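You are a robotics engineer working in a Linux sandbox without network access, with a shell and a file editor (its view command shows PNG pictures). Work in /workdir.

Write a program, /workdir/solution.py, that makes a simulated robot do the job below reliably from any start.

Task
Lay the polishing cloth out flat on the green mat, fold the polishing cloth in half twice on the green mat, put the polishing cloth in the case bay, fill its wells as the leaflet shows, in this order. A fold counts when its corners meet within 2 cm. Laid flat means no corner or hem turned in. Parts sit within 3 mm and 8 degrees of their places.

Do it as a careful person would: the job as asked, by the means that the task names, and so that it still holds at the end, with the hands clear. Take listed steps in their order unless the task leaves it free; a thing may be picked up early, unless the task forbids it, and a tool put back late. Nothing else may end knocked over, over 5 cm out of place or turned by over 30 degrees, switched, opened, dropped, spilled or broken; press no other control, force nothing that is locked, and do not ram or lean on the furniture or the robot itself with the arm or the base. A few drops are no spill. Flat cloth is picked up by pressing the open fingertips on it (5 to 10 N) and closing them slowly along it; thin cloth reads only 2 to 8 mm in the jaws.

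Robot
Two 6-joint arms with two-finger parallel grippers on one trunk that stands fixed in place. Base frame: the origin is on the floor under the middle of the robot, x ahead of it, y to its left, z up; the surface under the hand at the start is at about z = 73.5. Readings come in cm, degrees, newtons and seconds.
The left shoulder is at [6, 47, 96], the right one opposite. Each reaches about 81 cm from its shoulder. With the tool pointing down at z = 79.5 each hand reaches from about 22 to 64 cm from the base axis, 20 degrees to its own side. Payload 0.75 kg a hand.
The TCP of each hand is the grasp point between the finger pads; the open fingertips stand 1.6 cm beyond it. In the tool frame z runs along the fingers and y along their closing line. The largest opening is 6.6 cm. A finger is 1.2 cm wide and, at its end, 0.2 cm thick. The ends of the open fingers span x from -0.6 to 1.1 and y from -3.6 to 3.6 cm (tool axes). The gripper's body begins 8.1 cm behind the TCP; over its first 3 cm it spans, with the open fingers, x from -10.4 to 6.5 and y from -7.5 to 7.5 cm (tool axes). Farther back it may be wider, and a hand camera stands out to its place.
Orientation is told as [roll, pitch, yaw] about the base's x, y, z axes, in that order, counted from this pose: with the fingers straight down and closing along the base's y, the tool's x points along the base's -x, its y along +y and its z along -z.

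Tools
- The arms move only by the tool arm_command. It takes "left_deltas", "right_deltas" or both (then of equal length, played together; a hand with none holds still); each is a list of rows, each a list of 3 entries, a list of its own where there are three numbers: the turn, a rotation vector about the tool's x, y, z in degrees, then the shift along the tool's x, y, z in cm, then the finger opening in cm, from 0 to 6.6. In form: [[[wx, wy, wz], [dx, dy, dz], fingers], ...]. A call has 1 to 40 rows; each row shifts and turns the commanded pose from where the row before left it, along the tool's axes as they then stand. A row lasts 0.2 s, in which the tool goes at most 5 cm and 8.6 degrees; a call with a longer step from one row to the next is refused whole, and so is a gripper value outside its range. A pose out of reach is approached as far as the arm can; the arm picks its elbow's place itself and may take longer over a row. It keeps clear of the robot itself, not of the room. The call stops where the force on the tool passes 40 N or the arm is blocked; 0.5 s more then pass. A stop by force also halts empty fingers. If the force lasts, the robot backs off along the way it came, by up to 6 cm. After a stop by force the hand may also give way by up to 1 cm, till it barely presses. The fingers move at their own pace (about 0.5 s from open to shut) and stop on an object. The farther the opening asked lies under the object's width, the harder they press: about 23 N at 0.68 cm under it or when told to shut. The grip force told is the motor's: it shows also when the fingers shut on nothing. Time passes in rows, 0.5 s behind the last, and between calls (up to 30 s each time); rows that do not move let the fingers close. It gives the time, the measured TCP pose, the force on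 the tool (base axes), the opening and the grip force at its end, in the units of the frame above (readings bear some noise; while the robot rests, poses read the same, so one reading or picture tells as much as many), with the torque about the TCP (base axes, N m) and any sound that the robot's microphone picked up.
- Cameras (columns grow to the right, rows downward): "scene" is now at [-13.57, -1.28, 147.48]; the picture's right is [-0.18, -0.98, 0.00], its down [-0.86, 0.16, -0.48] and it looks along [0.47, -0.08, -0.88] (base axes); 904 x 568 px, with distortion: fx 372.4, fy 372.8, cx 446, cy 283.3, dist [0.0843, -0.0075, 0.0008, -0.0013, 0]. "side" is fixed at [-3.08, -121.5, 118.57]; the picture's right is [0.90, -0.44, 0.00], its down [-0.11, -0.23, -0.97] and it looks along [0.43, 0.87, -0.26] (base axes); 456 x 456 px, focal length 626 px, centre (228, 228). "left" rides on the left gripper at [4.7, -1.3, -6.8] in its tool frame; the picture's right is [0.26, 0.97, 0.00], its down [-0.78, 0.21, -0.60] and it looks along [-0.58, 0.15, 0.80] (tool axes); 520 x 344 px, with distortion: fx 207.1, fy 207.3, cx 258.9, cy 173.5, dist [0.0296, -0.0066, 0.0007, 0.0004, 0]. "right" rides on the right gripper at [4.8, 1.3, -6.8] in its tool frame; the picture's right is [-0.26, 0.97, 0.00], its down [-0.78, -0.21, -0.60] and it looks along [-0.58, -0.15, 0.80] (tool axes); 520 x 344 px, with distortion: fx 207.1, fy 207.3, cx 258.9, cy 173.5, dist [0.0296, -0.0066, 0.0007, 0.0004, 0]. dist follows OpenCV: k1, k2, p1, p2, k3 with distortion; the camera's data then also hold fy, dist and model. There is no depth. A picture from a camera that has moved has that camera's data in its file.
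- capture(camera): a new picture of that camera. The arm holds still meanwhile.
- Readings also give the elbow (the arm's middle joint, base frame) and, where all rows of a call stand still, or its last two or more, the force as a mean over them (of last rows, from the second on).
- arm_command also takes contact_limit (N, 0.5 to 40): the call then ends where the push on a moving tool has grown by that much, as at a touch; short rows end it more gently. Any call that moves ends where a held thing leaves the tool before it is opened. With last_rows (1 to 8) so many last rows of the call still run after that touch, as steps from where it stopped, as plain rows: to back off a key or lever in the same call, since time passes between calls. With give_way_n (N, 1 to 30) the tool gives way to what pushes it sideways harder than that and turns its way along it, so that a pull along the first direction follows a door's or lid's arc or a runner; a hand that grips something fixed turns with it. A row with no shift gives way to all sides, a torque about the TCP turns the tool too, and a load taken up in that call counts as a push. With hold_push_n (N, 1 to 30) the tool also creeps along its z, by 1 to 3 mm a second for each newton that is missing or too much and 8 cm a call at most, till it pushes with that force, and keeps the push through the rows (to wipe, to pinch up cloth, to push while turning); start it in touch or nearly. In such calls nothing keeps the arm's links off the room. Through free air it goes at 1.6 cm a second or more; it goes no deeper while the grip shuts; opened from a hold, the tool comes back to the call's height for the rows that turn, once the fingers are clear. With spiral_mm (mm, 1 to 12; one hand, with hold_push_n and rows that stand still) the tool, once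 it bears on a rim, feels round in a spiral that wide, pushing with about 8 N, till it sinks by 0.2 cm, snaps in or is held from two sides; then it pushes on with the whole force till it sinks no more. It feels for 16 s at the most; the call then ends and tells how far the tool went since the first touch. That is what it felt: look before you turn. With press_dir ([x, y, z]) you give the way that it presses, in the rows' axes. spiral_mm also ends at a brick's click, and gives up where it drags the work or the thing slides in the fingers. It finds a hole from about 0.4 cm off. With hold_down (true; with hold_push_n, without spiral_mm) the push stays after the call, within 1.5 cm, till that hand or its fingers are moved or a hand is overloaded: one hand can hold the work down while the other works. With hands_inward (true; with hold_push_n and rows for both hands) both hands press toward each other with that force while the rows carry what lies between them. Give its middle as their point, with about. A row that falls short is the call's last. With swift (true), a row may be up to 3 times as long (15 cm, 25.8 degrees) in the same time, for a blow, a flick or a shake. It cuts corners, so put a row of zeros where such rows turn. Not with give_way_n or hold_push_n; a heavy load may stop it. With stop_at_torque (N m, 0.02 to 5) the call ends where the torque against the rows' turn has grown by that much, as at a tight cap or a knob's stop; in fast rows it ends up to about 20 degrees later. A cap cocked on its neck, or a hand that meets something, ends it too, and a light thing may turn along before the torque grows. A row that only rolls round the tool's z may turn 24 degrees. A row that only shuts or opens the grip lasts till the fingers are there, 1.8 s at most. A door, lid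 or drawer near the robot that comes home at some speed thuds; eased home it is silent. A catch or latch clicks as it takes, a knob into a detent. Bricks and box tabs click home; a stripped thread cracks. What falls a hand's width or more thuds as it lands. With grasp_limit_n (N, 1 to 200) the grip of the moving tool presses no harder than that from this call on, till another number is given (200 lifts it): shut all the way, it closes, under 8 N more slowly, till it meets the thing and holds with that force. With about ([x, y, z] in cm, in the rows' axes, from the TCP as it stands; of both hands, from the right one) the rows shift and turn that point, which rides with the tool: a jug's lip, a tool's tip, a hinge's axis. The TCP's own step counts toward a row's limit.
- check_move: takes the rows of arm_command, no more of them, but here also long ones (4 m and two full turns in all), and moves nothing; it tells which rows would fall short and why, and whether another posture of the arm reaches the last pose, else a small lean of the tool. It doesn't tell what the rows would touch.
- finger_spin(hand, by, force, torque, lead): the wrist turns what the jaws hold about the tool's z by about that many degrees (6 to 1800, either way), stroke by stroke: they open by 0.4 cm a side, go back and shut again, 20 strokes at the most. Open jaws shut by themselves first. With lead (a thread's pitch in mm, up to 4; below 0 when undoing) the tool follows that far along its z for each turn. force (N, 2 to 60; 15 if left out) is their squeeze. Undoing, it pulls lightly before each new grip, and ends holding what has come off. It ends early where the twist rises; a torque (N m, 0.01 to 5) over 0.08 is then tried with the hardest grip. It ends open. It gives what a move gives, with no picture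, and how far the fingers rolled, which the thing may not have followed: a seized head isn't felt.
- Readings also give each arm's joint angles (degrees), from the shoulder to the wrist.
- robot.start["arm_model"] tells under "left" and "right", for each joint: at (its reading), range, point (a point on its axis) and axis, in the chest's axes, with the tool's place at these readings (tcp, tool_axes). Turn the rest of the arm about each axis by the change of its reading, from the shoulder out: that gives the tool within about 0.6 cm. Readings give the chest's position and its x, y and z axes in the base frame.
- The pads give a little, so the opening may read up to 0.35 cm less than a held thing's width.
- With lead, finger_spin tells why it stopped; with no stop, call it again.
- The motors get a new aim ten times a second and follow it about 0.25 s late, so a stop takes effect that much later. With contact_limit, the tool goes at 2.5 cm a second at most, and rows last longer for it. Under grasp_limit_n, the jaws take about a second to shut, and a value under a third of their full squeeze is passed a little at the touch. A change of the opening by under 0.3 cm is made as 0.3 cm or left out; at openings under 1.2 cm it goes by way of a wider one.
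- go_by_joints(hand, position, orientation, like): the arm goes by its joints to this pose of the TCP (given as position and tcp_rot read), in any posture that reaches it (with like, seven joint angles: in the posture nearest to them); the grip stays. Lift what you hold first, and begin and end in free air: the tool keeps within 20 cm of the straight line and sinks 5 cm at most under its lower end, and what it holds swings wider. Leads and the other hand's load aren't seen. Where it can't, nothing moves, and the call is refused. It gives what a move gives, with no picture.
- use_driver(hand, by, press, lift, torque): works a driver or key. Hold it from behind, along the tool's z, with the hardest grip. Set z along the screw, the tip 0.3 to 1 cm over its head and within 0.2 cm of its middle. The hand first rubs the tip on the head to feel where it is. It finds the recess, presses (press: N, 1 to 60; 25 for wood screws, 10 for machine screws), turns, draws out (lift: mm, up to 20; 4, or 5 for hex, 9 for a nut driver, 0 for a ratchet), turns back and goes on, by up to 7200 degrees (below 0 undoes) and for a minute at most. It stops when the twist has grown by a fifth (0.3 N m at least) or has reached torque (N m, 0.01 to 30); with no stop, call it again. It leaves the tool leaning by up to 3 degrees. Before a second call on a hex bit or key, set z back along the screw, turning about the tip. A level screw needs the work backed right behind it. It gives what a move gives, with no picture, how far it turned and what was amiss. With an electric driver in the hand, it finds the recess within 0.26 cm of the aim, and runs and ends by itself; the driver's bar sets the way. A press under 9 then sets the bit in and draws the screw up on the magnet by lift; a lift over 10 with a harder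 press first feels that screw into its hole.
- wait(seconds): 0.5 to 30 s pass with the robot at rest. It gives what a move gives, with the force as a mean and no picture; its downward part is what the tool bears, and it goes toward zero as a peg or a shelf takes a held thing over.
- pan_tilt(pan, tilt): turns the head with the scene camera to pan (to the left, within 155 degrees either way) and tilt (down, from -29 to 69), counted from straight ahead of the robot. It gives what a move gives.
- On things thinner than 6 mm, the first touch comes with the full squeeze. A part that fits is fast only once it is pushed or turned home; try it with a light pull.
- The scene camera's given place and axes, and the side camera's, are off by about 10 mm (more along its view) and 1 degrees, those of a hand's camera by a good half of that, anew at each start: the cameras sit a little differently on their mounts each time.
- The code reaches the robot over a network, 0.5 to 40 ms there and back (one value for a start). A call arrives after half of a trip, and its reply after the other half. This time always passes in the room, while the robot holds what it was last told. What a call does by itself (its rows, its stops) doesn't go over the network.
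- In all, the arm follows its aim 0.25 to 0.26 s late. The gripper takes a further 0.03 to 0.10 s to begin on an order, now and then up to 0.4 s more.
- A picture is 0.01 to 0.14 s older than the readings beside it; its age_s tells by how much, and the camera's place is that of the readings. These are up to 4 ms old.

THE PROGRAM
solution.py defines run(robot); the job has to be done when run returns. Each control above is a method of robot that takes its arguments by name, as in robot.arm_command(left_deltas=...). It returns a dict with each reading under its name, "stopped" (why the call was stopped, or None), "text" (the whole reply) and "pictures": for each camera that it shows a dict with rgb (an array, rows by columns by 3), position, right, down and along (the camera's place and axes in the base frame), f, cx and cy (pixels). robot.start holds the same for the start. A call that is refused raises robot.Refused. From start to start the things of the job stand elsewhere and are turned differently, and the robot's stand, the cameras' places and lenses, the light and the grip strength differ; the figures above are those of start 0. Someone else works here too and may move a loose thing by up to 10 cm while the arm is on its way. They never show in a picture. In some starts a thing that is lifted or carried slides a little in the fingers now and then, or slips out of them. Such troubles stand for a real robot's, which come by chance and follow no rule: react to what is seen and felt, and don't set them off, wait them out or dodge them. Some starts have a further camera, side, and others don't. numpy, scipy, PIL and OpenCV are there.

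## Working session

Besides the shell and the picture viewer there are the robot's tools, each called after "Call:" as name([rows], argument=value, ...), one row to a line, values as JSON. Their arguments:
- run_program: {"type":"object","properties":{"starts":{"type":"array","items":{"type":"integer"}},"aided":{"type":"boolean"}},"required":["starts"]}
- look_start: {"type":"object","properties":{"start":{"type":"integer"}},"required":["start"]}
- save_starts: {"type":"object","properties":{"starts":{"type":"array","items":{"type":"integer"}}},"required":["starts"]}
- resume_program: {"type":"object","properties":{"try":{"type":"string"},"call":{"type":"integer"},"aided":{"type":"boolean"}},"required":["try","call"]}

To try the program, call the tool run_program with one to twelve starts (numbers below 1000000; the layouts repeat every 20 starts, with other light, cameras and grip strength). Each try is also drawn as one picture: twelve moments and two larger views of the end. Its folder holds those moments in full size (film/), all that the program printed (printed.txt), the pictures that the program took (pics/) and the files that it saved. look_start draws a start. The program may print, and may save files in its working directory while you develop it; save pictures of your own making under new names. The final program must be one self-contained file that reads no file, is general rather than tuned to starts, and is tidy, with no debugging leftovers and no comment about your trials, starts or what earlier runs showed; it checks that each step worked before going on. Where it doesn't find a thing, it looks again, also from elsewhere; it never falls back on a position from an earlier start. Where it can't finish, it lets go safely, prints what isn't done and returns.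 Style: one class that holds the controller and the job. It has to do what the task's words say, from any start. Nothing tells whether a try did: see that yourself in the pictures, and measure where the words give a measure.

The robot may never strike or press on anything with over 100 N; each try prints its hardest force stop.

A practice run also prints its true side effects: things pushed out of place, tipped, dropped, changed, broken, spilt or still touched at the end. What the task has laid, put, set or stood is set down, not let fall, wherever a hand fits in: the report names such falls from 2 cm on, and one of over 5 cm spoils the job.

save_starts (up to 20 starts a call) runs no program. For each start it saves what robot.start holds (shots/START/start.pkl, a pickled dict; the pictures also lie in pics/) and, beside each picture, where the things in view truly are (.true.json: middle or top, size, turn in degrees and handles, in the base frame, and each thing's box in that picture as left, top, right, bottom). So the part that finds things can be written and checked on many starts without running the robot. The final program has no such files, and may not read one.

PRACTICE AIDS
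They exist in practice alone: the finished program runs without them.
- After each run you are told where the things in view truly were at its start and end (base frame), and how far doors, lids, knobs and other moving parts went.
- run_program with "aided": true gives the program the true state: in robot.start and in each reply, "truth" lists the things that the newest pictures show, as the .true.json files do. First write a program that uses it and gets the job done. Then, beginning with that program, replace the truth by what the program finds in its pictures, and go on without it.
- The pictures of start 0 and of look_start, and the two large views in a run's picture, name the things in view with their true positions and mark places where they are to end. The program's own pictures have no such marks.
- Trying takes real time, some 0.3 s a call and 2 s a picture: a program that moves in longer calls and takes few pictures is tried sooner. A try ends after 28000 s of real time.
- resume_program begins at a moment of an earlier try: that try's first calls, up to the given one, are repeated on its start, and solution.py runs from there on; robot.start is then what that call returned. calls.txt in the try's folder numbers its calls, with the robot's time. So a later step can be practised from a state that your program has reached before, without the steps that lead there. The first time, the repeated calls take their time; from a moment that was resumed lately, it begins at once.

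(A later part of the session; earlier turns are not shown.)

View /workdir/tmp/m.png

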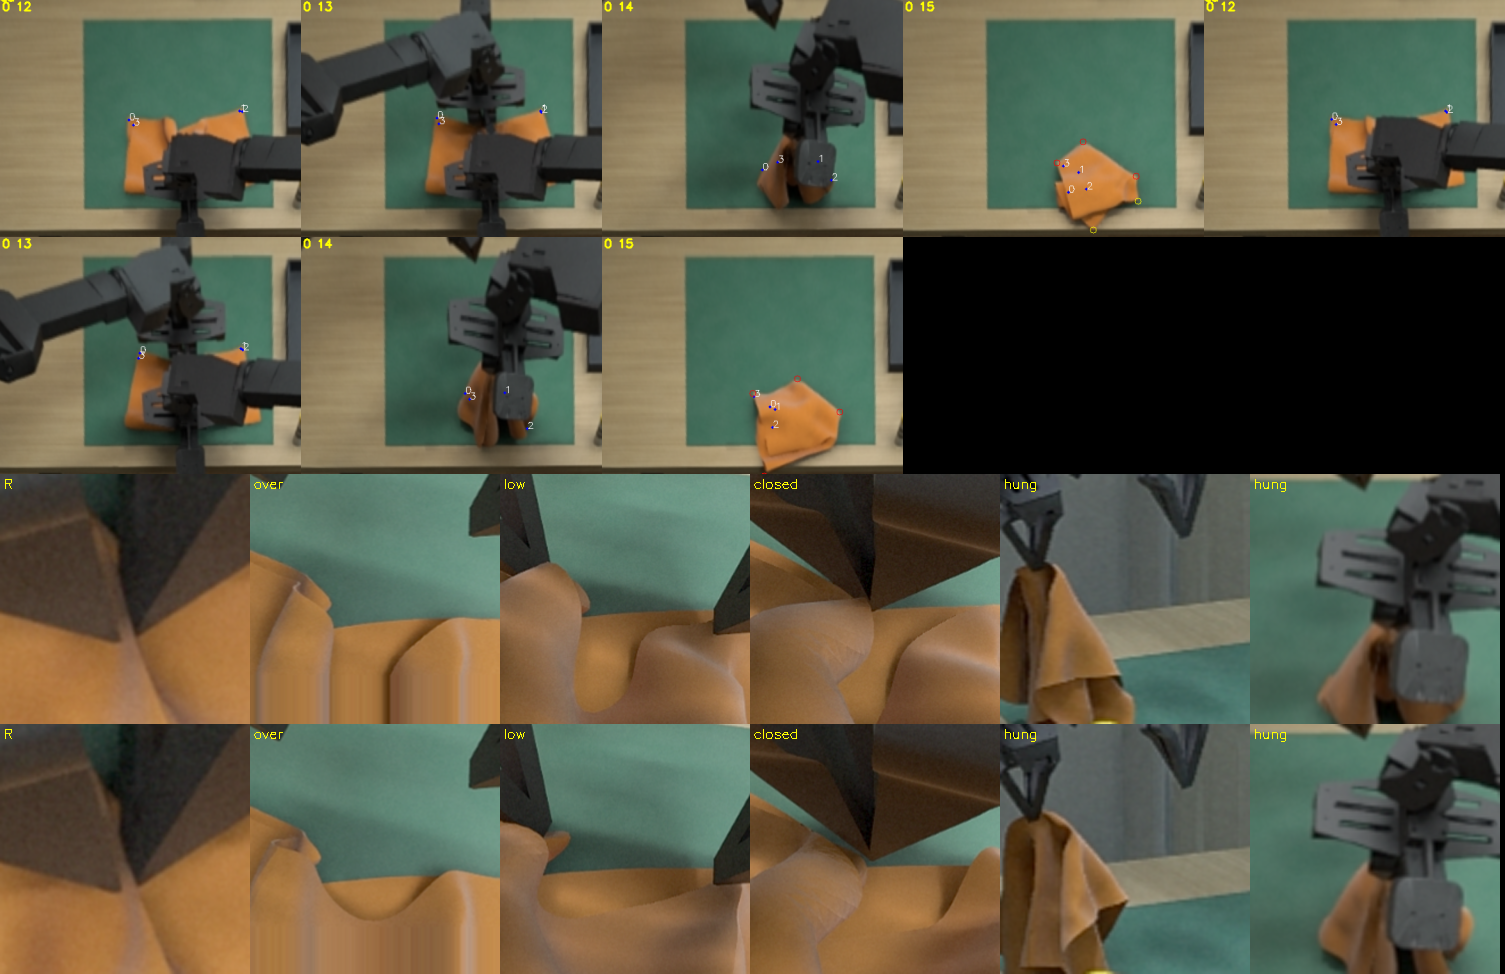

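```bash
cd /workdir; ls; wc -l src/* dev.py; cat src/00_head.py src/10_arms.py
```

```text
__pycache__
base.py
cm.py
dev.py
exp.py
fing.py
hm.py
ident.py
kin.py
mont.py
pics
runs
shots
solution.py
src
start0
tm.py
tmp
v.sh
vis.py
vv.sh
  101 src/00_head.py
  195 src/10_arms.py
  230 src/20_cams.py
  101 src/30_cloth_sight.py
  127 src/40_cloth_hand.py
  153 dev.py
  907 total
"""Lay out and fold a polishing cloth, put it in its case and fill the case's wells.

Lengths are in cm and angles in degrees, in the robot's base frame. A pose is
(point, axes) of the middle between the fingertips, where it truly is.
"""
import re

import cv2
import numpy as np
from scipy.optimize import least_squares
from scipy.spatial.transform import Rotation

HANDS = ("left", "right")
SIDE = {"left": 1, "right": -1}
UP = np.array([0.0, 0.0, 1.0])
TOOL_DOWN = np.diag([-1.0, 1.0, -1.0])
TIP = np.array([0.4, 0.0, 1.6])     # the fingertips, from the TCP in tool axes
UPPER_ARM, FOREARM, HAND = 30.6, 30.0, 20.0
OPEN = 6.6

TABLE_Z = 73.5
MAT_Z = 73.7
TRAVEL_Z = 88.0                     # fingertips at this height clear all that stands on the table
MAT = 37.0                          # side of the green mat
CLOTH = 30.0                        # side of the cloth


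def vec(*values):
    return np.array(values, float)


def norm(v):
    return np.linalg.norm(v, axis=-1)


def unit(v):
    return v / np.maximum(norm(v), 1e-9)[..., None]


def turn(rotvec):
    return Rotation.from_rotvec(rotvec, degrees=True).as_matrix()


def rotvec(matrix):
    return Rotation.from_matrix(matrix).as_rotvec(degrees=True)


def heading(v):
    return np.degrees(np.arctan2(v[1], v[0]))


def toward(angle):
    return vec(np.cos(np.radians(angle)), np.sin(np.radians(angle)), 0)


def wrap(angle, period=360.0):
    return (angle + period / 2) % period - period / 2


def at_height(point, z):
    return vec(point[0], point[1], z)


def yaw_of(axes):
    """The yaw of a tool once it is stood upright the shortest way."""
    upright = turn(unit(np.cross(axes[:, 2], -UP)) * lean_of(axes)) @ axes
    return heading(-upright[:, 0])


def lean_of(axes):
    return np.degrees(np.arccos(np.clip(-axes[2, 2], -1, 1)))


def tool_axes(yaw, lean=0.0):
    """Fingers down, leaning forward along yaw, closing level and across it."""
    return turn(UP * yaw) @ turn(vec(0, -lean, 0)) @ TOOL_DOWN


class Job:
    """The controller and the job."""

    def __init__(self, robot):
        self.robot = robot
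        self.reading = robot.start
        self.shoulder = {h: np.add(robot.start["arm_model"][h]["point"][1], robot.start["chest position"])
                         for h in HANDS}
        self.command = {h: self.read_tcp(h) for h in HANDS}
        self.opening = {h: OPEN for h in HANDS}
        self.arm_errors = {h: [] for h in HANDS}
        self.told_mount, self.mount = {}, {}
        for h in HANDS:
            camera = self.camera_of(robot.start["pictures"][h])
            point, axes = self.command[h]
            self.told_mount[h] = (axes.T @ (camera["at"] - point) - TIP, axes.T @ camera["axes"])
            self.mount[h] = self.told_mount[h]
        self.gains = {name: np.ones(3) for name in HANDS + ("scene",)}
        self.head_error = np.zeros(6)
        self.mat, self.mat_axes = None, np.eye(3)
        self.grip_turn = {h: 0 for h in HANDS}
        self.done = []

    # ------------------------------------------------------------------ arms

    def read_tcp(self, hand):
        angles = self.reading[hand + "_tcp_rot"]
        axes = Rotation.from_euler("xyz", angles, degrees=True).as_matrix() @ TOOL_DOWN
        return np.array(self.reading[hand + "_position"], float), axes

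    def arm_plane(self, hand, point, axes):
        """The turn into the arm's upright plane, and a key for how near two postures are."""
        wrist = point - HAND * axes[:, 2]
        return turn(UP * heading(wrist - self.shoulder[hand])), np.r_[point, wrist]

    def arm_error(self, hand, point, axes):
        """Shift and turn from a read pose to the true one, smoothed over all sightings."""
        if not self.arm_errors[hand]:
            return np.zeros(3), np.eye(3)
        plane, key = self.arm_plane(hand, point, axes)
        keys, errors = (np.array(column) for column in zip(*self.arm_errors[hand][-40:]))

        def likeness(a):
            return 4 + np.exp(-(norm(a - keys) / 45) ** 2)

        error = likeness(key) @ np.linalg.solve(likeness(keys[:, None]) + 0.15 * np.eye(len(keys)), errors)
        return plane @ error[:3], turn(plane @ error[3:])

    def note_arm_error(self, hand, read, true):
        plane, key = self.arm_plane(hand, *read)
        error = np.r_[plane.T @ (true[0] - read[0]), plane.T @ rotvec(true[1] @ read[1].T)]
        self.arm_errors[hand].append((key, error))

    def true_pose(self, hand, point, axes):
        shift, rotation = self.arm_error(hand, point, axes)
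        return point + shift, rotation @ axes

    def tcp_for(self, hand, point, axes):
        shift, rotation = self.arm_error(hand, point, axes)
        axes = rotation.T @ axes
        return point - shift - axes @ TIP, axes

    def pose(self, hand):
        """Where the fingertips are."""
        point, axes = self.read_tcp(hand)
        return self.true_pose(hand, point + axes @ TIP, axes)

    def aim(self, hand):
        """Where the fingertips are told to be."""
        point, axes = self.command[hand]
        return self.true_pose(hand, point + axes @ TIP, axes)

    def reaches(self, hand, point, axes, margin=2.4):
        tcp, axes = self.tcp_for(hand, point, axes)
        wrist = tcp - HAND * axes[:, 2] - self.shoulder[hand]
        span, out = norm(wrist), norm(wrist[:2])
        if not 16 < span < UPPER_ARM + FOREARM - margin:
            return False
        rise = np.arctan2(out, wrist[2]) - np.arccos((UPPER_ARM ** 2 + span ** 2 - FOREARM ** 2)
                                                     / (2 * UPPER_ARM * span))
        elbow = UPPER_ARM * (toward(heading(wrist)) * np.sin(rise) + UP * np.cos(rise))
        forearm = unit(wrist - elbow)
        bent_down = np.cross(forearm, axes[:, 2]) @ toward(heading(wrist) + 90)
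        return np.degrees(rise) < 81.3 - margin and bent_down > 0.3 and forearm @ axes[:, 2] > -0.5

    def bearing(self, hand, point):
        return heading(point - self.shoulder[hand])

    def leaning(self, hand, point, yaw=None, wish=0):
        """Tool axes with this yaw that lean away from the shoulder as near to the wish as the reach allows."""
        out = self.bearing(hand, point)
        for lean in np.r_[np.arange(wish, 85, 2), np.arange(wish - 2, -1, -2)]:
            axes = turn(toward(out - 90) * lean) @ tool_axes(out if yaw is None else yaw)
            if self.reaches(hand, point, axes):
                return axes
        return None

    def route(self, ways, step=4.0):
        """Rows of TCP poses through the waypoints; each is {hand: (point, axes, opening)}."""
        now = {h: self.command[h] + (self.opening[h],) for way in ways for h in way}
        rows = {h: [] for h in now}
        for way in ways:
            goal = dict(now)
            for h, (point, axes, opening) in way.items():
                pose = now[h][:2] if point is None else self.tcp_for(h, point, axes)
                goal[h] = pose + (now[h][2] if opening is None else opening,)
            turns = {h: rotvec(now[h][1].T @ goal[h][1]) for h in now}
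            count = max(max(norm(goal[h][0] - now[h][0]) / step, norm(turns[h]) / 8.3) for h in now)
            count = max(1, int(np.ceil(count)))
            for h in now:
                rows[h] += [(now[h][0] + (goal[h][0] - now[h][0]) * f, now[h][1] @ turn(turns[h] * f), goal[h][2])
                            for f in np.arange(1, count + 1) / count]
            now = goal
        return rows

    def play(self, rows, **options):
        """Send the rows; False if the robot stopped on the way."""
        for first in range(0, len(next(iter(rows.values()))), 40):
            passed, deltas = {}, {}
            for h in rows:
                passed[h] = [self.command[h] + (self.opening[h],)] + rows[h][first:first + 40]
                deltas[h + "_deltas"] = [[rotvec(a[1].T @ b[1]).tolist(), (a[1].T @ (b[0] - a[0])).tolist(),
                                          float(b[2])] for a, b in zip(passed[h], passed[h][1:])]
            self.reading = self.robot.arm_command(**deltas, **options)
            short = [line for line in self.reading["text"].splitlines() if "short by" in line]
            stop = self.reading["stopped"] or "".join(short)
            for h in rows:
                point, axes, self.opening[h] = passed[h][-1]
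                self.command[h] = (point, axes)
                if stop:
                    self.resume_after_stop(h, passed[h], stop)
            if stop:
                return False
        return True

    def resume_after_stop(self, hand, passed, stop):
        """After a stop the command lies on the rows' line, as far as the tool got."""
        found = re.search(r"row (\d+)", stop)
        row = min(int(found.group(1)), len(passed) - 1) if found else len(passed) - 1
        self.opening[hand] = passed[row][2]
        point, axes = self.read_tcp(hand)
        if "now the measured one" in stop and (hand in stop or "hand)" not in stop):
            self.command[hand] = (point, axes)
            return
        best = np.inf
        for a, b in zip(passed[:row], passed[1:row + 1]):
            for f in np.linspace(0, 1, 11):
                pose = (a[0] + (b[0] - a[0]) * f, a[1] @ turn(rotvec(a[1].T @ b[1]) * f))
                miss = norm(pose[0] - point) + 0.05 * norm(rotvec(pose[1].T @ axes))
                if miss < best:
                    best, self.command[hand] = miss, pose
        if best > 2.5 or hand + " hand out of reach" in stop:
            self.command[hand] = (point, axes)

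    def move(self, hand, point, axes=None, opening=None, step=4.0, rest=0, **options):
        axes = self.aim(hand)[1] if axes is None else axes
        ways = [{hand: (point, axes, opening)}] + [{hand: (None, None, None)}] * rest
        return self.play(self.route(ways, step), **options)

    def steer(self, goals, **options):
        """One step to {hand: (point, axes)} that also makes up for how far the hand trails."""
        way = {}
        for h, (point, axes) in goals.items():
            (at, turned), (aim, aimed) = self.pose(h), self.aim(h)
            lag, twist = aim - at, rotvec(aimed @ turned.T)
            way[h] = (point + lag / max(1, norm(lag) / 2.5), turn(twist / max(1, norm(twist) / 7)) @ axes, None)
        return self.play(self.route([way], 1.5), **options)

    def station(self, hand, point=None, axes=None):
        """A pose, by default the present aim, as (point, yaw, least lean) with the yaw as the wrist counts it."""
        if point is None:
            point, axes = self.aim(hand)
        out = self.bearing(hand, point)
        return point, out + wrap(yaw_of(axes) - out), lean_of(axes)

    def ways_along(self, stations, step=4.6):
        """Waypoints through a list of {hand: station} that lean as the reach needs; None if out of reach."""
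        ways = []
        for start, end in zip(stations, stations[1:]):
            count = int(max(max(norm(end[h][0] - start[h][0]) / step, abs(end[h][1] - start[h][1]) / 24) for h in end)) + 1
            for f in np.arange(1, count + 1) / count:
                ways.append({})
                for h in end:
                    point, yaw, least = (u + (v - u) * f for u, v in zip(start[h], end[h]))
                    ways[-1][h] = (point, self.leaning(h, point, yaw, least), None)
                    if ways[-1][h][1] is None:
                        return None
        return ways

    def carry(self, stations, step=2.5, **options):
        """Take the hands together from where they are through a list of {hand: station}."""
        ways = self.ways_along([{h: self.station(h) for h in stations[0]}] + stations, step)
        return ways is not None and self.play(self.route(ways, 4.95), **options)

    def approach(self, poses, opening):
        """Go over everything on the table to {hand: (point, axes)}."""
        start = {h: self.station(h) for h in poses}
        end = {h: self.station(h, *poses[h]) for h in poses}
        stations = [start]
        if any(norm((end[h][0] - start[h][0])[:2]) > 6 or abs(end[h][1] - start[h][1]) > 30 for h in poses):
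            stations += [{h: (at_height(p, max(p[2], TRAVEL_Z)), yaw, lean) for h, (p, yaw, lean) in place.items()}
                         for place in (start, end)]
        ways = (self.ways_along(stations) or []) + [{h: poses[h] + (None,) for h in poses}]
        ways = [{h: way[h][:2] + (opening,) for h in way} for way in ways]
        return self.play(self.route(ways + [{h: (None, None, None) for h in poses}], 4.8))

    def grip(self, openings, **options):
        """Work the fingers through {hand: openings} with the arms still."""
        count = max(len(o) for o in openings.values())
        return self.play({h: [self.command[h] + (o[min(i, len(o) - 1)],) for i in range(count)]
                          for h, o in openings.items()}, **options)

    def parking(self, hand):
        return self.shoulder[hand] + vec(18, 0, 8), tool_axes(-10 * SIDE[hand])

    def park(self, *hands):
        """Raise the hands, then draw them back beside the shoulders."""
        self.approach({h: self.parking(h) for h in hands or HANDS}, OPEN)
```

```bash
cd /workdir; cat src/20_cams.py src/30_cloth_sight.py
```

```text
    # --------------------------------------------------------------- cameras

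    @staticmethod
    def camera_of(picture):
        u, _, v = np.linalg.svd(np.array([picture["right"], picture["down"], picture["along"]], float).T)
        lens = np.array([[picture["f"], 0, picture["cx"]], [0, picture.get("fy", picture["f"]), picture["cy"]],
                         [0, 0, 1.0]])
        return {"at": np.array(picture["position"], float), "axes": u @ v, "lens": lens,
                "dist": np.array(picture.get("dist", np.zeros(5)), float),
                "rgb": np.asarray(picture["rgb"], np.float32)}

    @staticmethod
    def moved(camera, change):
        return dict(camera, at=camera["at"] + change[:3], axes=turn(change[3:6]) @ camera["axes"])

    @staticmethod
    def project(camera, points):
        local = (points - camera["at"]) @ camera["axes"]
        depth = np.maximum(local[..., 2], 1e-3)
        x, y = local[..., 0] / depth, local[..., 1] / depth
        k1, k2, p1, p2 = camera["dist"][:4]
        r2 = np.minimum(x * x + y * y, 4)
        scale = 1 + k1 * r2 + k2 * r2 * r2
        plane = np.stack([x * scale + 2 * p1 * x * y + p2 * (r2 + 2 * x * x),
                          y * scale + 2 * p2 * x * y + p1 * (r2 + 2 * y * y)], -1)
        return plane * np.diag(camera["lens"])[:2] + camera["lens"][:2, 2]

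    @staticmethod
    def on_plane(camera, pixels, z):
        flat = cv2.undistortPoints(np.array(pixels, float).reshape(-1, 1, 2), camera["lens"], camera["dist"])
        rays = np.c_[flat[:, 0], np.ones(len(flat))] @ camera["axes"].T
        return camera["at"] + rays * ((z - camera["at"][2]) / rays[:, 2])[:, None]

    @staticmethod
    def sample(image, pixels):
        pixels = np.clip(pixels, -9, 9999).astype(np.float32)
        return cv2.remap(image, pixels[..., 0], pixels[..., 1], cv2.INTER_LINEAR, borderValue=0)

    @staticmethod
    def chroma(rgb):
        """Log ratios of red and of blue to green."""
        log = np.log(rgb + 4)
        return log[..., 0] - log[..., 1], log[..., 2] - log[..., 1]

    def look(self, name):
        """A new picture with the best known pose of its camera."""
        camera = self.camera_of(self.robot.capture(camera=name)["pictures"][name])
        camera["rgb"] *= self.gains[name].astype(np.float32)
        camera["name"] = name
        if name == "scene":
            return self.moved(camera, self.head_error)
        offset, axes = self.told_mount[name]
        tool = camera["axes"] @ axes.T
        camera["read"] = (camera["at"] - tool @ offset, tool)
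        return self.mounted(camera, self.true_pose(name, *camera["read"]))

    def mounted(self, camera, pose):
        offset, axes = self.mount[camera["name"]]
        return dict(camera, at=pose[0] + pose[1] @ offset, axes=pose[1] @ axes)

    def pose_behind(self, camera):
        """The pose of the hand that carries this camera."""
        offset, axes = self.mount[camera["name"]]
        tool = camera["axes"] @ axes.T
        return camera["at"] - tool @ offset, tool

    def edge_hits(self, camera, points, outward, width, strength):
        """Search across model edges, width pixels to each side.

        strength(inside, outside) rates the colours on both sides of a place.
        Gives the best pixels, the edges' normals in the picture and the ratings.
        """
        pixels = self.project(camera, points)
        normals = unit(self.project(camera, points + outward * 1e-2) - pixels)
        steps = np.arange(-width - 2, width + 2.01, 0.25)
        lines = pixels[:, None] + normals[:, None] * steps[None, :, None]
        colours = self.sample(cv2.GaussianBlur(camera["rgb"], (0, 0), 0.7), lines)
        rating = strength(colours[:, :-16], colours[:, 16:]) * (colours.sum(-1).min(1) > 0)[:, None]
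        peak = rating * np.abs(colours[:, 11:-5] - colours[:, 5:-11]).sum(-1)
        rows, best = np.arange(len(points)), peak.argmax(1)
        return lines[rows, best + 8], normals, rating[rows, best]

    def fit_camera(self, camera, edges, widths, spread):
        """Correct a camera's pose on known edges: a list of (points, along, outward, strength).

        Gives the change, and for each point whether it was seen in its place.
        """
        points, along = (np.concatenate([edge[i] for edge in edges]) for i in (0, 1))
        change, seen = np.zeros(6), np.zeros(len(points), bool)
        for width in widths:
            guess = self.moved(camera, change)
            found = [self.edge_hits(guess, p, out, width, strength) for p, _, out, strength in edges]
            hits, _, rating = (np.concatenate(column) for column in zip(*found))
            good = rating > 0
            if good.sum() < 12:
                return change, np.zeros(len(points), bool)
            tangent = unit(self.project(guess, points + along * 1e-2) - self.project(guess, points))
            across = tangent[:, ::-1] * vec(1, -1)

            def misses(x):
                return ((self.project(self.moved(camera, x), points) - hits) * across).sum(1)

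            for scale in (width / 3, width / 8):
                change = least_squares(lambda x: np.r_[misses(x)[good] / max(scale, 0.5), x / spread / 2], change,
                                       loss="cauchy", max_nfev=12).x
            seen = good & (np.abs(misses(change)) < 1.2)
        return change, seen

    # ----------------------------------------------------------- calibration

    @staticmethod
    def finger_edges(opening):
        """Points on the fingertips' outline as the hand's camera sees it, with tangents and normals."""
        points, along, outward = [], [], []
        for side in (1, -1):
            front, back = vec(0.486, opening / 2, 0), vec(-0.486, opening / 2 - 0.01, -0.02)
            rim = front + vec(0, 0.19, 0)
            for a, b, out in ((front, back, vec(0, -1, 0)), (rim, rim + vec(0.62, 1.27, -3), vec(1, 0, 0.2)),
                              (back, back + vec(-1.09, 0.31, -3), vec(-0.3, -1, 0))):
                mirror = vec(1, side, 1)
                points += [(a + (b - a) * f) * mirror for f in np.linspace(0.15, 0.85, 8)]
                along += [(b - a) * mirror] * 8
                outward += [out * mirror] * 8
        return np.array(points), np.array(along), np.array(outward)

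    def calibrate_mount(self, camera):
        """Find where a hand's camera sits from its view of the open fingers."""
        hand = camera["name"]
        view = dict(camera, at=self.told_mount[hand][0], axes=self.told_mount[hand][1])
        points, along, outward = self.finger_edges(self.reading[hand + "_opening"])
        normals = unit(self.project(view, points + outward * 1e-2) - self.project(view, points))
        light = cv2.GaussianBlur(np.log(view["rgb"][..., 1] + 25), (0, 0), 2)
        axis = np.arange(-2.2, 2.21, 0.17)
        shifts = np.stack(np.meshgrid(axis, axis, axis), -1).reshape(-1, 3)
        pixels = self.project(view, points[None] - shifts[:, None])
        contrast = self.sample(light, pixels + 3 * normals) - self.sample(light, pixels - 3 * normals)
        view["at"] = view["at"] + shifts[np.clip(contrast, 0, 0.6).mean(1).argmax()]

        def brighter(inside, outside):
            return 1.0 * (outside[..., 1] > 1.25 * inside[..., 1] + 4)

        change, seen = self.fit_camera(view, [(points, along, outward, brighter)], (6, 3, 2),
                                       vec(1, 1, 1, 0.2, 0.2, 0.2))
        if seen.mean() < 0.7:
            return False
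        view = self.moved(view, change)
        self.mount[hand] = (view["at"], view["axes"])
        return True

    def on_mat(self, x, y, z=MAT_Z):
        return at_height(self.mat + self.mat_axes @ vec(x, y, 0), z)

    def mat_edges(self):
        def green_to_wood(inside, outside):
            red, blue = self.chroma(outside)
            return 1.0 * ((self.chroma(inside)[0] < -0.22) & (inside[..., 1] > 35) & (red > -0.14) & (red < 0.26)
                          & (blue < -0.06) & (outside[..., 0] > 1.35 * inside[..., 0]))

        edges = []
        for angle in (0, 90, 180, 270):
            out, along = self.mat_axes @ toward(angle), self.mat_axes @ toward(angle + 90)
            points = self.mat + out * MAT / 2 + along * np.linspace(-17.5, 17.5, 30)[:, None]
            edges.append((points, np.tile(along, (30, 1)), np.tile(out, (30, 1)), green_to_wood))
        return edges

    def fit_to_mat(self, camera, widths, spread):
        """The change that puts the camera right by the mat's edges, or None if too few show."""
        change, seen = self.fit_camera(camera, self.mat_edges(), widths, spread)
        sides = np.sort(seen.reshape(4, -1).sum(1))
        return change if sides[1] >= 7 and sides.sum() >= 45 else None

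    def balance_colours(self, camera):
        """Set a camera's gains so that the mat has its known colour."""
        grid = np.array([[self.on_mat(x, y) for x in range(-16, 17, 2)] for y in range(-16, 17, 2)])
        colours = self.sample(camera["rgb"], self.project(camera, grid)).reshape(-1, 3)
        colours = colours[(self.chroma(colours)[0] < -0.25) & (colours[:, 1] > 55)]
        if len(colours) > 30:
            gains = vec(71, 114, 94) / np.median(colours, 0)
            self.gains[camera["name"]] = self.gains[camera["name"]] * gains / gains[1]

    def find_mat(self, camera):
        red, _ = self.chroma(cv2.GaussianBlur(camera["rgb"], (0, 0), 1.2))
        green = (red < -0.27) & (camera["rgb"][..., 1] > camera["rgb"][..., 2]) & (camera["rgb"][..., 1] > 45)
        green = cv2.morphologyEx(green.astype(np.uint8), cv2.MORPH_OPEN, np.ones((3, 3), np.uint8))
        outlines = cv2.findContours(green, cv2.RETR_EXTERNAL, cv2.CHAIN_APPROX_NONE)[0]
        for outline in sorted(outlines, key=cv2.contourArea, reverse=True)[:3]:
            points = self.on_plane(camera, outline[:, 0], MAT_Z)[:, :2].astype(np.float32)
            centre, size, angle = cv2.minAreaRect(points)
            if max(abs(s - MAT) for s in size) < 4:
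                self.mat, self.mat_axes = at_height(centre, MAT_Z), turn(UP * wrap(angle, 90))
                return True
        return False

    def calibrate_head(self):
        """Find the mat and set the scene camera right by it."""
        for pan, tilt in ((0, 48), (15, 44), (-15, 52)):
            self.reading = self.robot.pan_tilt(pan=pan, tilt=tilt)
            camera = self.look("scene")
            if self.find_mat(camera):
                change = self.fit_to_mat(camera, (6, 3, 2), vec(1, 1, 1, 0.7, 0.7, 1.5))
                if change is not None:
                    self.head_error = change
                    self.balance_colours(self.moved(camera, change))
                    return True
        return False

    def calibrate_arm(self, hand):
        """Look at the mat from two places to learn the camera's mount and the arm's error."""
        side = SIDE[hand]
        mounted = False
        for x, y, z, yaw in ((-12, 9, 25, -30), (3, 15, 25, -90), (-13, 12, 20, -60), (-8, 14, 30, -45)):
            point = self.on_mat(x, y * side, TABLE_Z + z)
            axes = self.leaning(hand, point, yaw * side)
            if axes is None:
                continue
            self.move(hand, point, axes, OPEN, 4.8, rest=2)
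            camera = self.look(hand)
            mounted = mounted or self.calibrate_mount(camera)
            camera = self.mounted(camera, self.true_pose(hand, *camera["read"]))
            change = self.fit_to_mat(camera, (26, 12, 5, 2), vec(1, 1, 0.7, 3, 3, 3)) if mounted else None
            if change is not None:
                camera = self.moved(camera, change)
                self.note_arm_error(hand, camera["read"], self.pose_behind(camera))
                if len(self.arm_errors[hand]) == 1:
                    self.balance_colours(camera)
                else:
                    break
        self.park(hand)
        return bool(self.arm_errors[hand])


    # ------------------------------------------------------ seeing the cloth

    def behind_fingers(self, camera):
        """The pixels of a hand's picture that its fingers cover."""
        point, axes = self.pose_behind(camera)
        gap = self.reading[camera["name"] + "_opening"] / 2
        shape = np.array([[x, gap + y, z] for xs, ys, z in (((-0.6, 0.6), (-0.1, 0.3), 0.1), ((-2.4, 1.7), (0, 2.4), -5))
                          for x in xs for y in ys])
        covered = np.zeros(camera["rgb"].shape[:2], np.uint8)
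        for side in (1, -1):
            pixels = self.project(camera, point + (shape * vec(1, side, 1)) @ axes.T)
            cv2.fillConvexPoly(covered, cv2.convexHull(np.clip(pixels, -999, 1999).astype(np.int32)), 1)
        return covered

    def cloth_outline(self, camera, centre=None, z=MAT_Z + 0.1):
        """The cloth's outline from above, anticlockwise in steps of 0.2, and which of it is in plain view.

        With a centre, only the part near it. None if no cloth shows.
        """
        if centre is None:
            cell, (x, y) = 0.125, np.meshgrid(np.arange(-30, 32, 0.125), np.arange(-24, 52, 0.125))
        else:
            middle = (centre - self.mat) @ self.mat_axes
            cell, (x, y) = 0.06, np.meshgrid(*(middle[i] + np.arange(-11, 11, 0.06) for i in (0, 1)))
        ground = np.stack([x, y, np.full_like(x, z - MAT_Z)], -1) @ self.mat_axes.T + self.mat
        pixels = self.project(camera, ground)
        rgb = cv2.GaussianBlur(self.sample(camera["rgb"], pixels), (0, 0), 1)
        plain = 1 - (self.behind_fingers(camera) if camera["name"] in HANDS else 0 * camera["rgb"][..., 0])
        plain = (self.sample(plain.astype(np.float32), pixels) > 0.99).astype(np.uint8)
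        red, blue = self.chroma(rgb)
        over_mat = np.maximum(abs(x), abs(y)) < MAT / 2 - 0.6
        mask = np.where(over_mat, (red > 0.06) & (rgb[..., 0] > 35), (red > 0.29) & (red - blue > 0.62)) & plain
        mask = cv2.morphologyEx(mask, cv2.MORPH_CLOSE, np.ones((5, 5), np.uint8))
        outlines = cv2.findContours(mask, cv2.RETR_EXTERNAL, cv2.CHAIN_APPROX_NONE)[0]
        outline = max(outlines, key=cv2.contourArea, default=None)
        if outline is None or cv2.contourArea(outline) * cell ** 2 < (60 if centre is None else 6):
            return None
        if cv2.contourArea(outline, oriented=True) < 0:
            outline = outline[::-1]
        cells = outline[:, 0, 1], outline[:, 0, 0]
        plain = cv2.erode(plain, np.ones((7, 7), np.uint8), borderValue=0)[cells]
        points = sum(np.roll(ground[cells], shift, 0) for shift in (-2, -1, 0, 1, 2)) / 5
        length = np.r_[0, np.cumsum(norm(np.roll(points, -1, 0) - points))]
        stations = np.arange(0, length[-1], 0.2)
        points = np.stack([np.interp(stations, length[:-1], points[:, i]) for i in range(3)], -1)
        return points, np.interp(stations, length[:-1], plain) > 0.9

    @staticmethod
    def corners_of(outline):
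        """The outline's corners: tip, inward heading, angle, blunt (tip to outline) and both straight runs."""
        points, plain = outline
        ahead, behind = (unit(np.roll(points, shift, 0) - points) for shift in (-12, 12))
        sharp = np.where(np.cross(ahead, behind)[:, 2] > 0, (ahead * behind).sum(1), -1)
        peaks = sharp >= np.max([np.roll(sharp, shift) for shift in range(-10, 11)], 0)
        corners = []
        for i in np.flatnonzero(peaks & (sharp > -0.75) & plain):
            lines = []
            for way in (1, -1):
                run = (i + way * np.arange(4, 160)) % len(points)
                near = points[run[:15]][plain[run[:15]]]
                if len(near) < 7:
                    break
                along = np.linalg.svd(near - near.mean(0))[2][0]
                along = along * np.sign(along @ (near[-1] - near[0]))
                off = np.abs(np.cross(along, points[run] - near.mean(0))[:, 2])
                bent = np.flatnonzero(off > 0.25 + 0.016 * np.arange(len(run)))
                lines.append((near.mean(0), along, 0.2 * (4 + (bent[0] if len(bent) else len(run)))))
            if len(lines) < 2 or abs(np.cross(lines[0][1], lines[1][1])[2]) < 0.3:
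                continue
            (a, u, run_ahead), (b, v, run_behind) = lines
            tip = a + u * np.cross(b - a, v)[2] / np.cross(u, v)[2]
            blunt = norm(points - tip).min()
            corners.append({"tip": tip if blunt < 0.8 else points[i], "yaw": heading(u + v), "blunt": blunt,
                            "angle": np.degrees(np.arccos(u @ v)), "runs": (run_ahead, run_behind)})
        return corners

    @staticmethod
    def corner_doubt(corner):
        """How unlike a true corner of the cloth this is; under 1 it is a good one."""
        return (abs(corner["angle"] - 88) / 25 + max(0, corner["blunt"] - 0.3) / 0.4
                + max(0, 6 - min(corner["runs"])) / 4 + max(0, 12 - max(corner["runs"])) / 20)

    def see_cloth(self):
        """The outline's points, its corners from the best on, and its area; None if no cloth shows."""
        self.park()
        outline = self.cloth_outline(self.look("scene"))
        if outline is None:
            return None
        corners = sorted(self.corners_of(outline), key=self.corner_doubt)
        return outline[0], corners, cv2.contourArea(outline[0][:, :2].astype(np.float32))

    def corner_from_hand(self, hand, corner):
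        """The same corner as the hand's camera shows it, or None."""
        outline = self.cloth_outline(self.look(hand), corner["tip"])

        def unlike(other):
            return norm(other["tip"] - corner["tip"]) / 3 + abs(wrap(other["yaw"] - corner["yaw"])) / 60

        best = min(self.corners_of(outline) if outline else [], key=unlike, default=None)
        return best if best and unlike(best) < 1.3 else None
```

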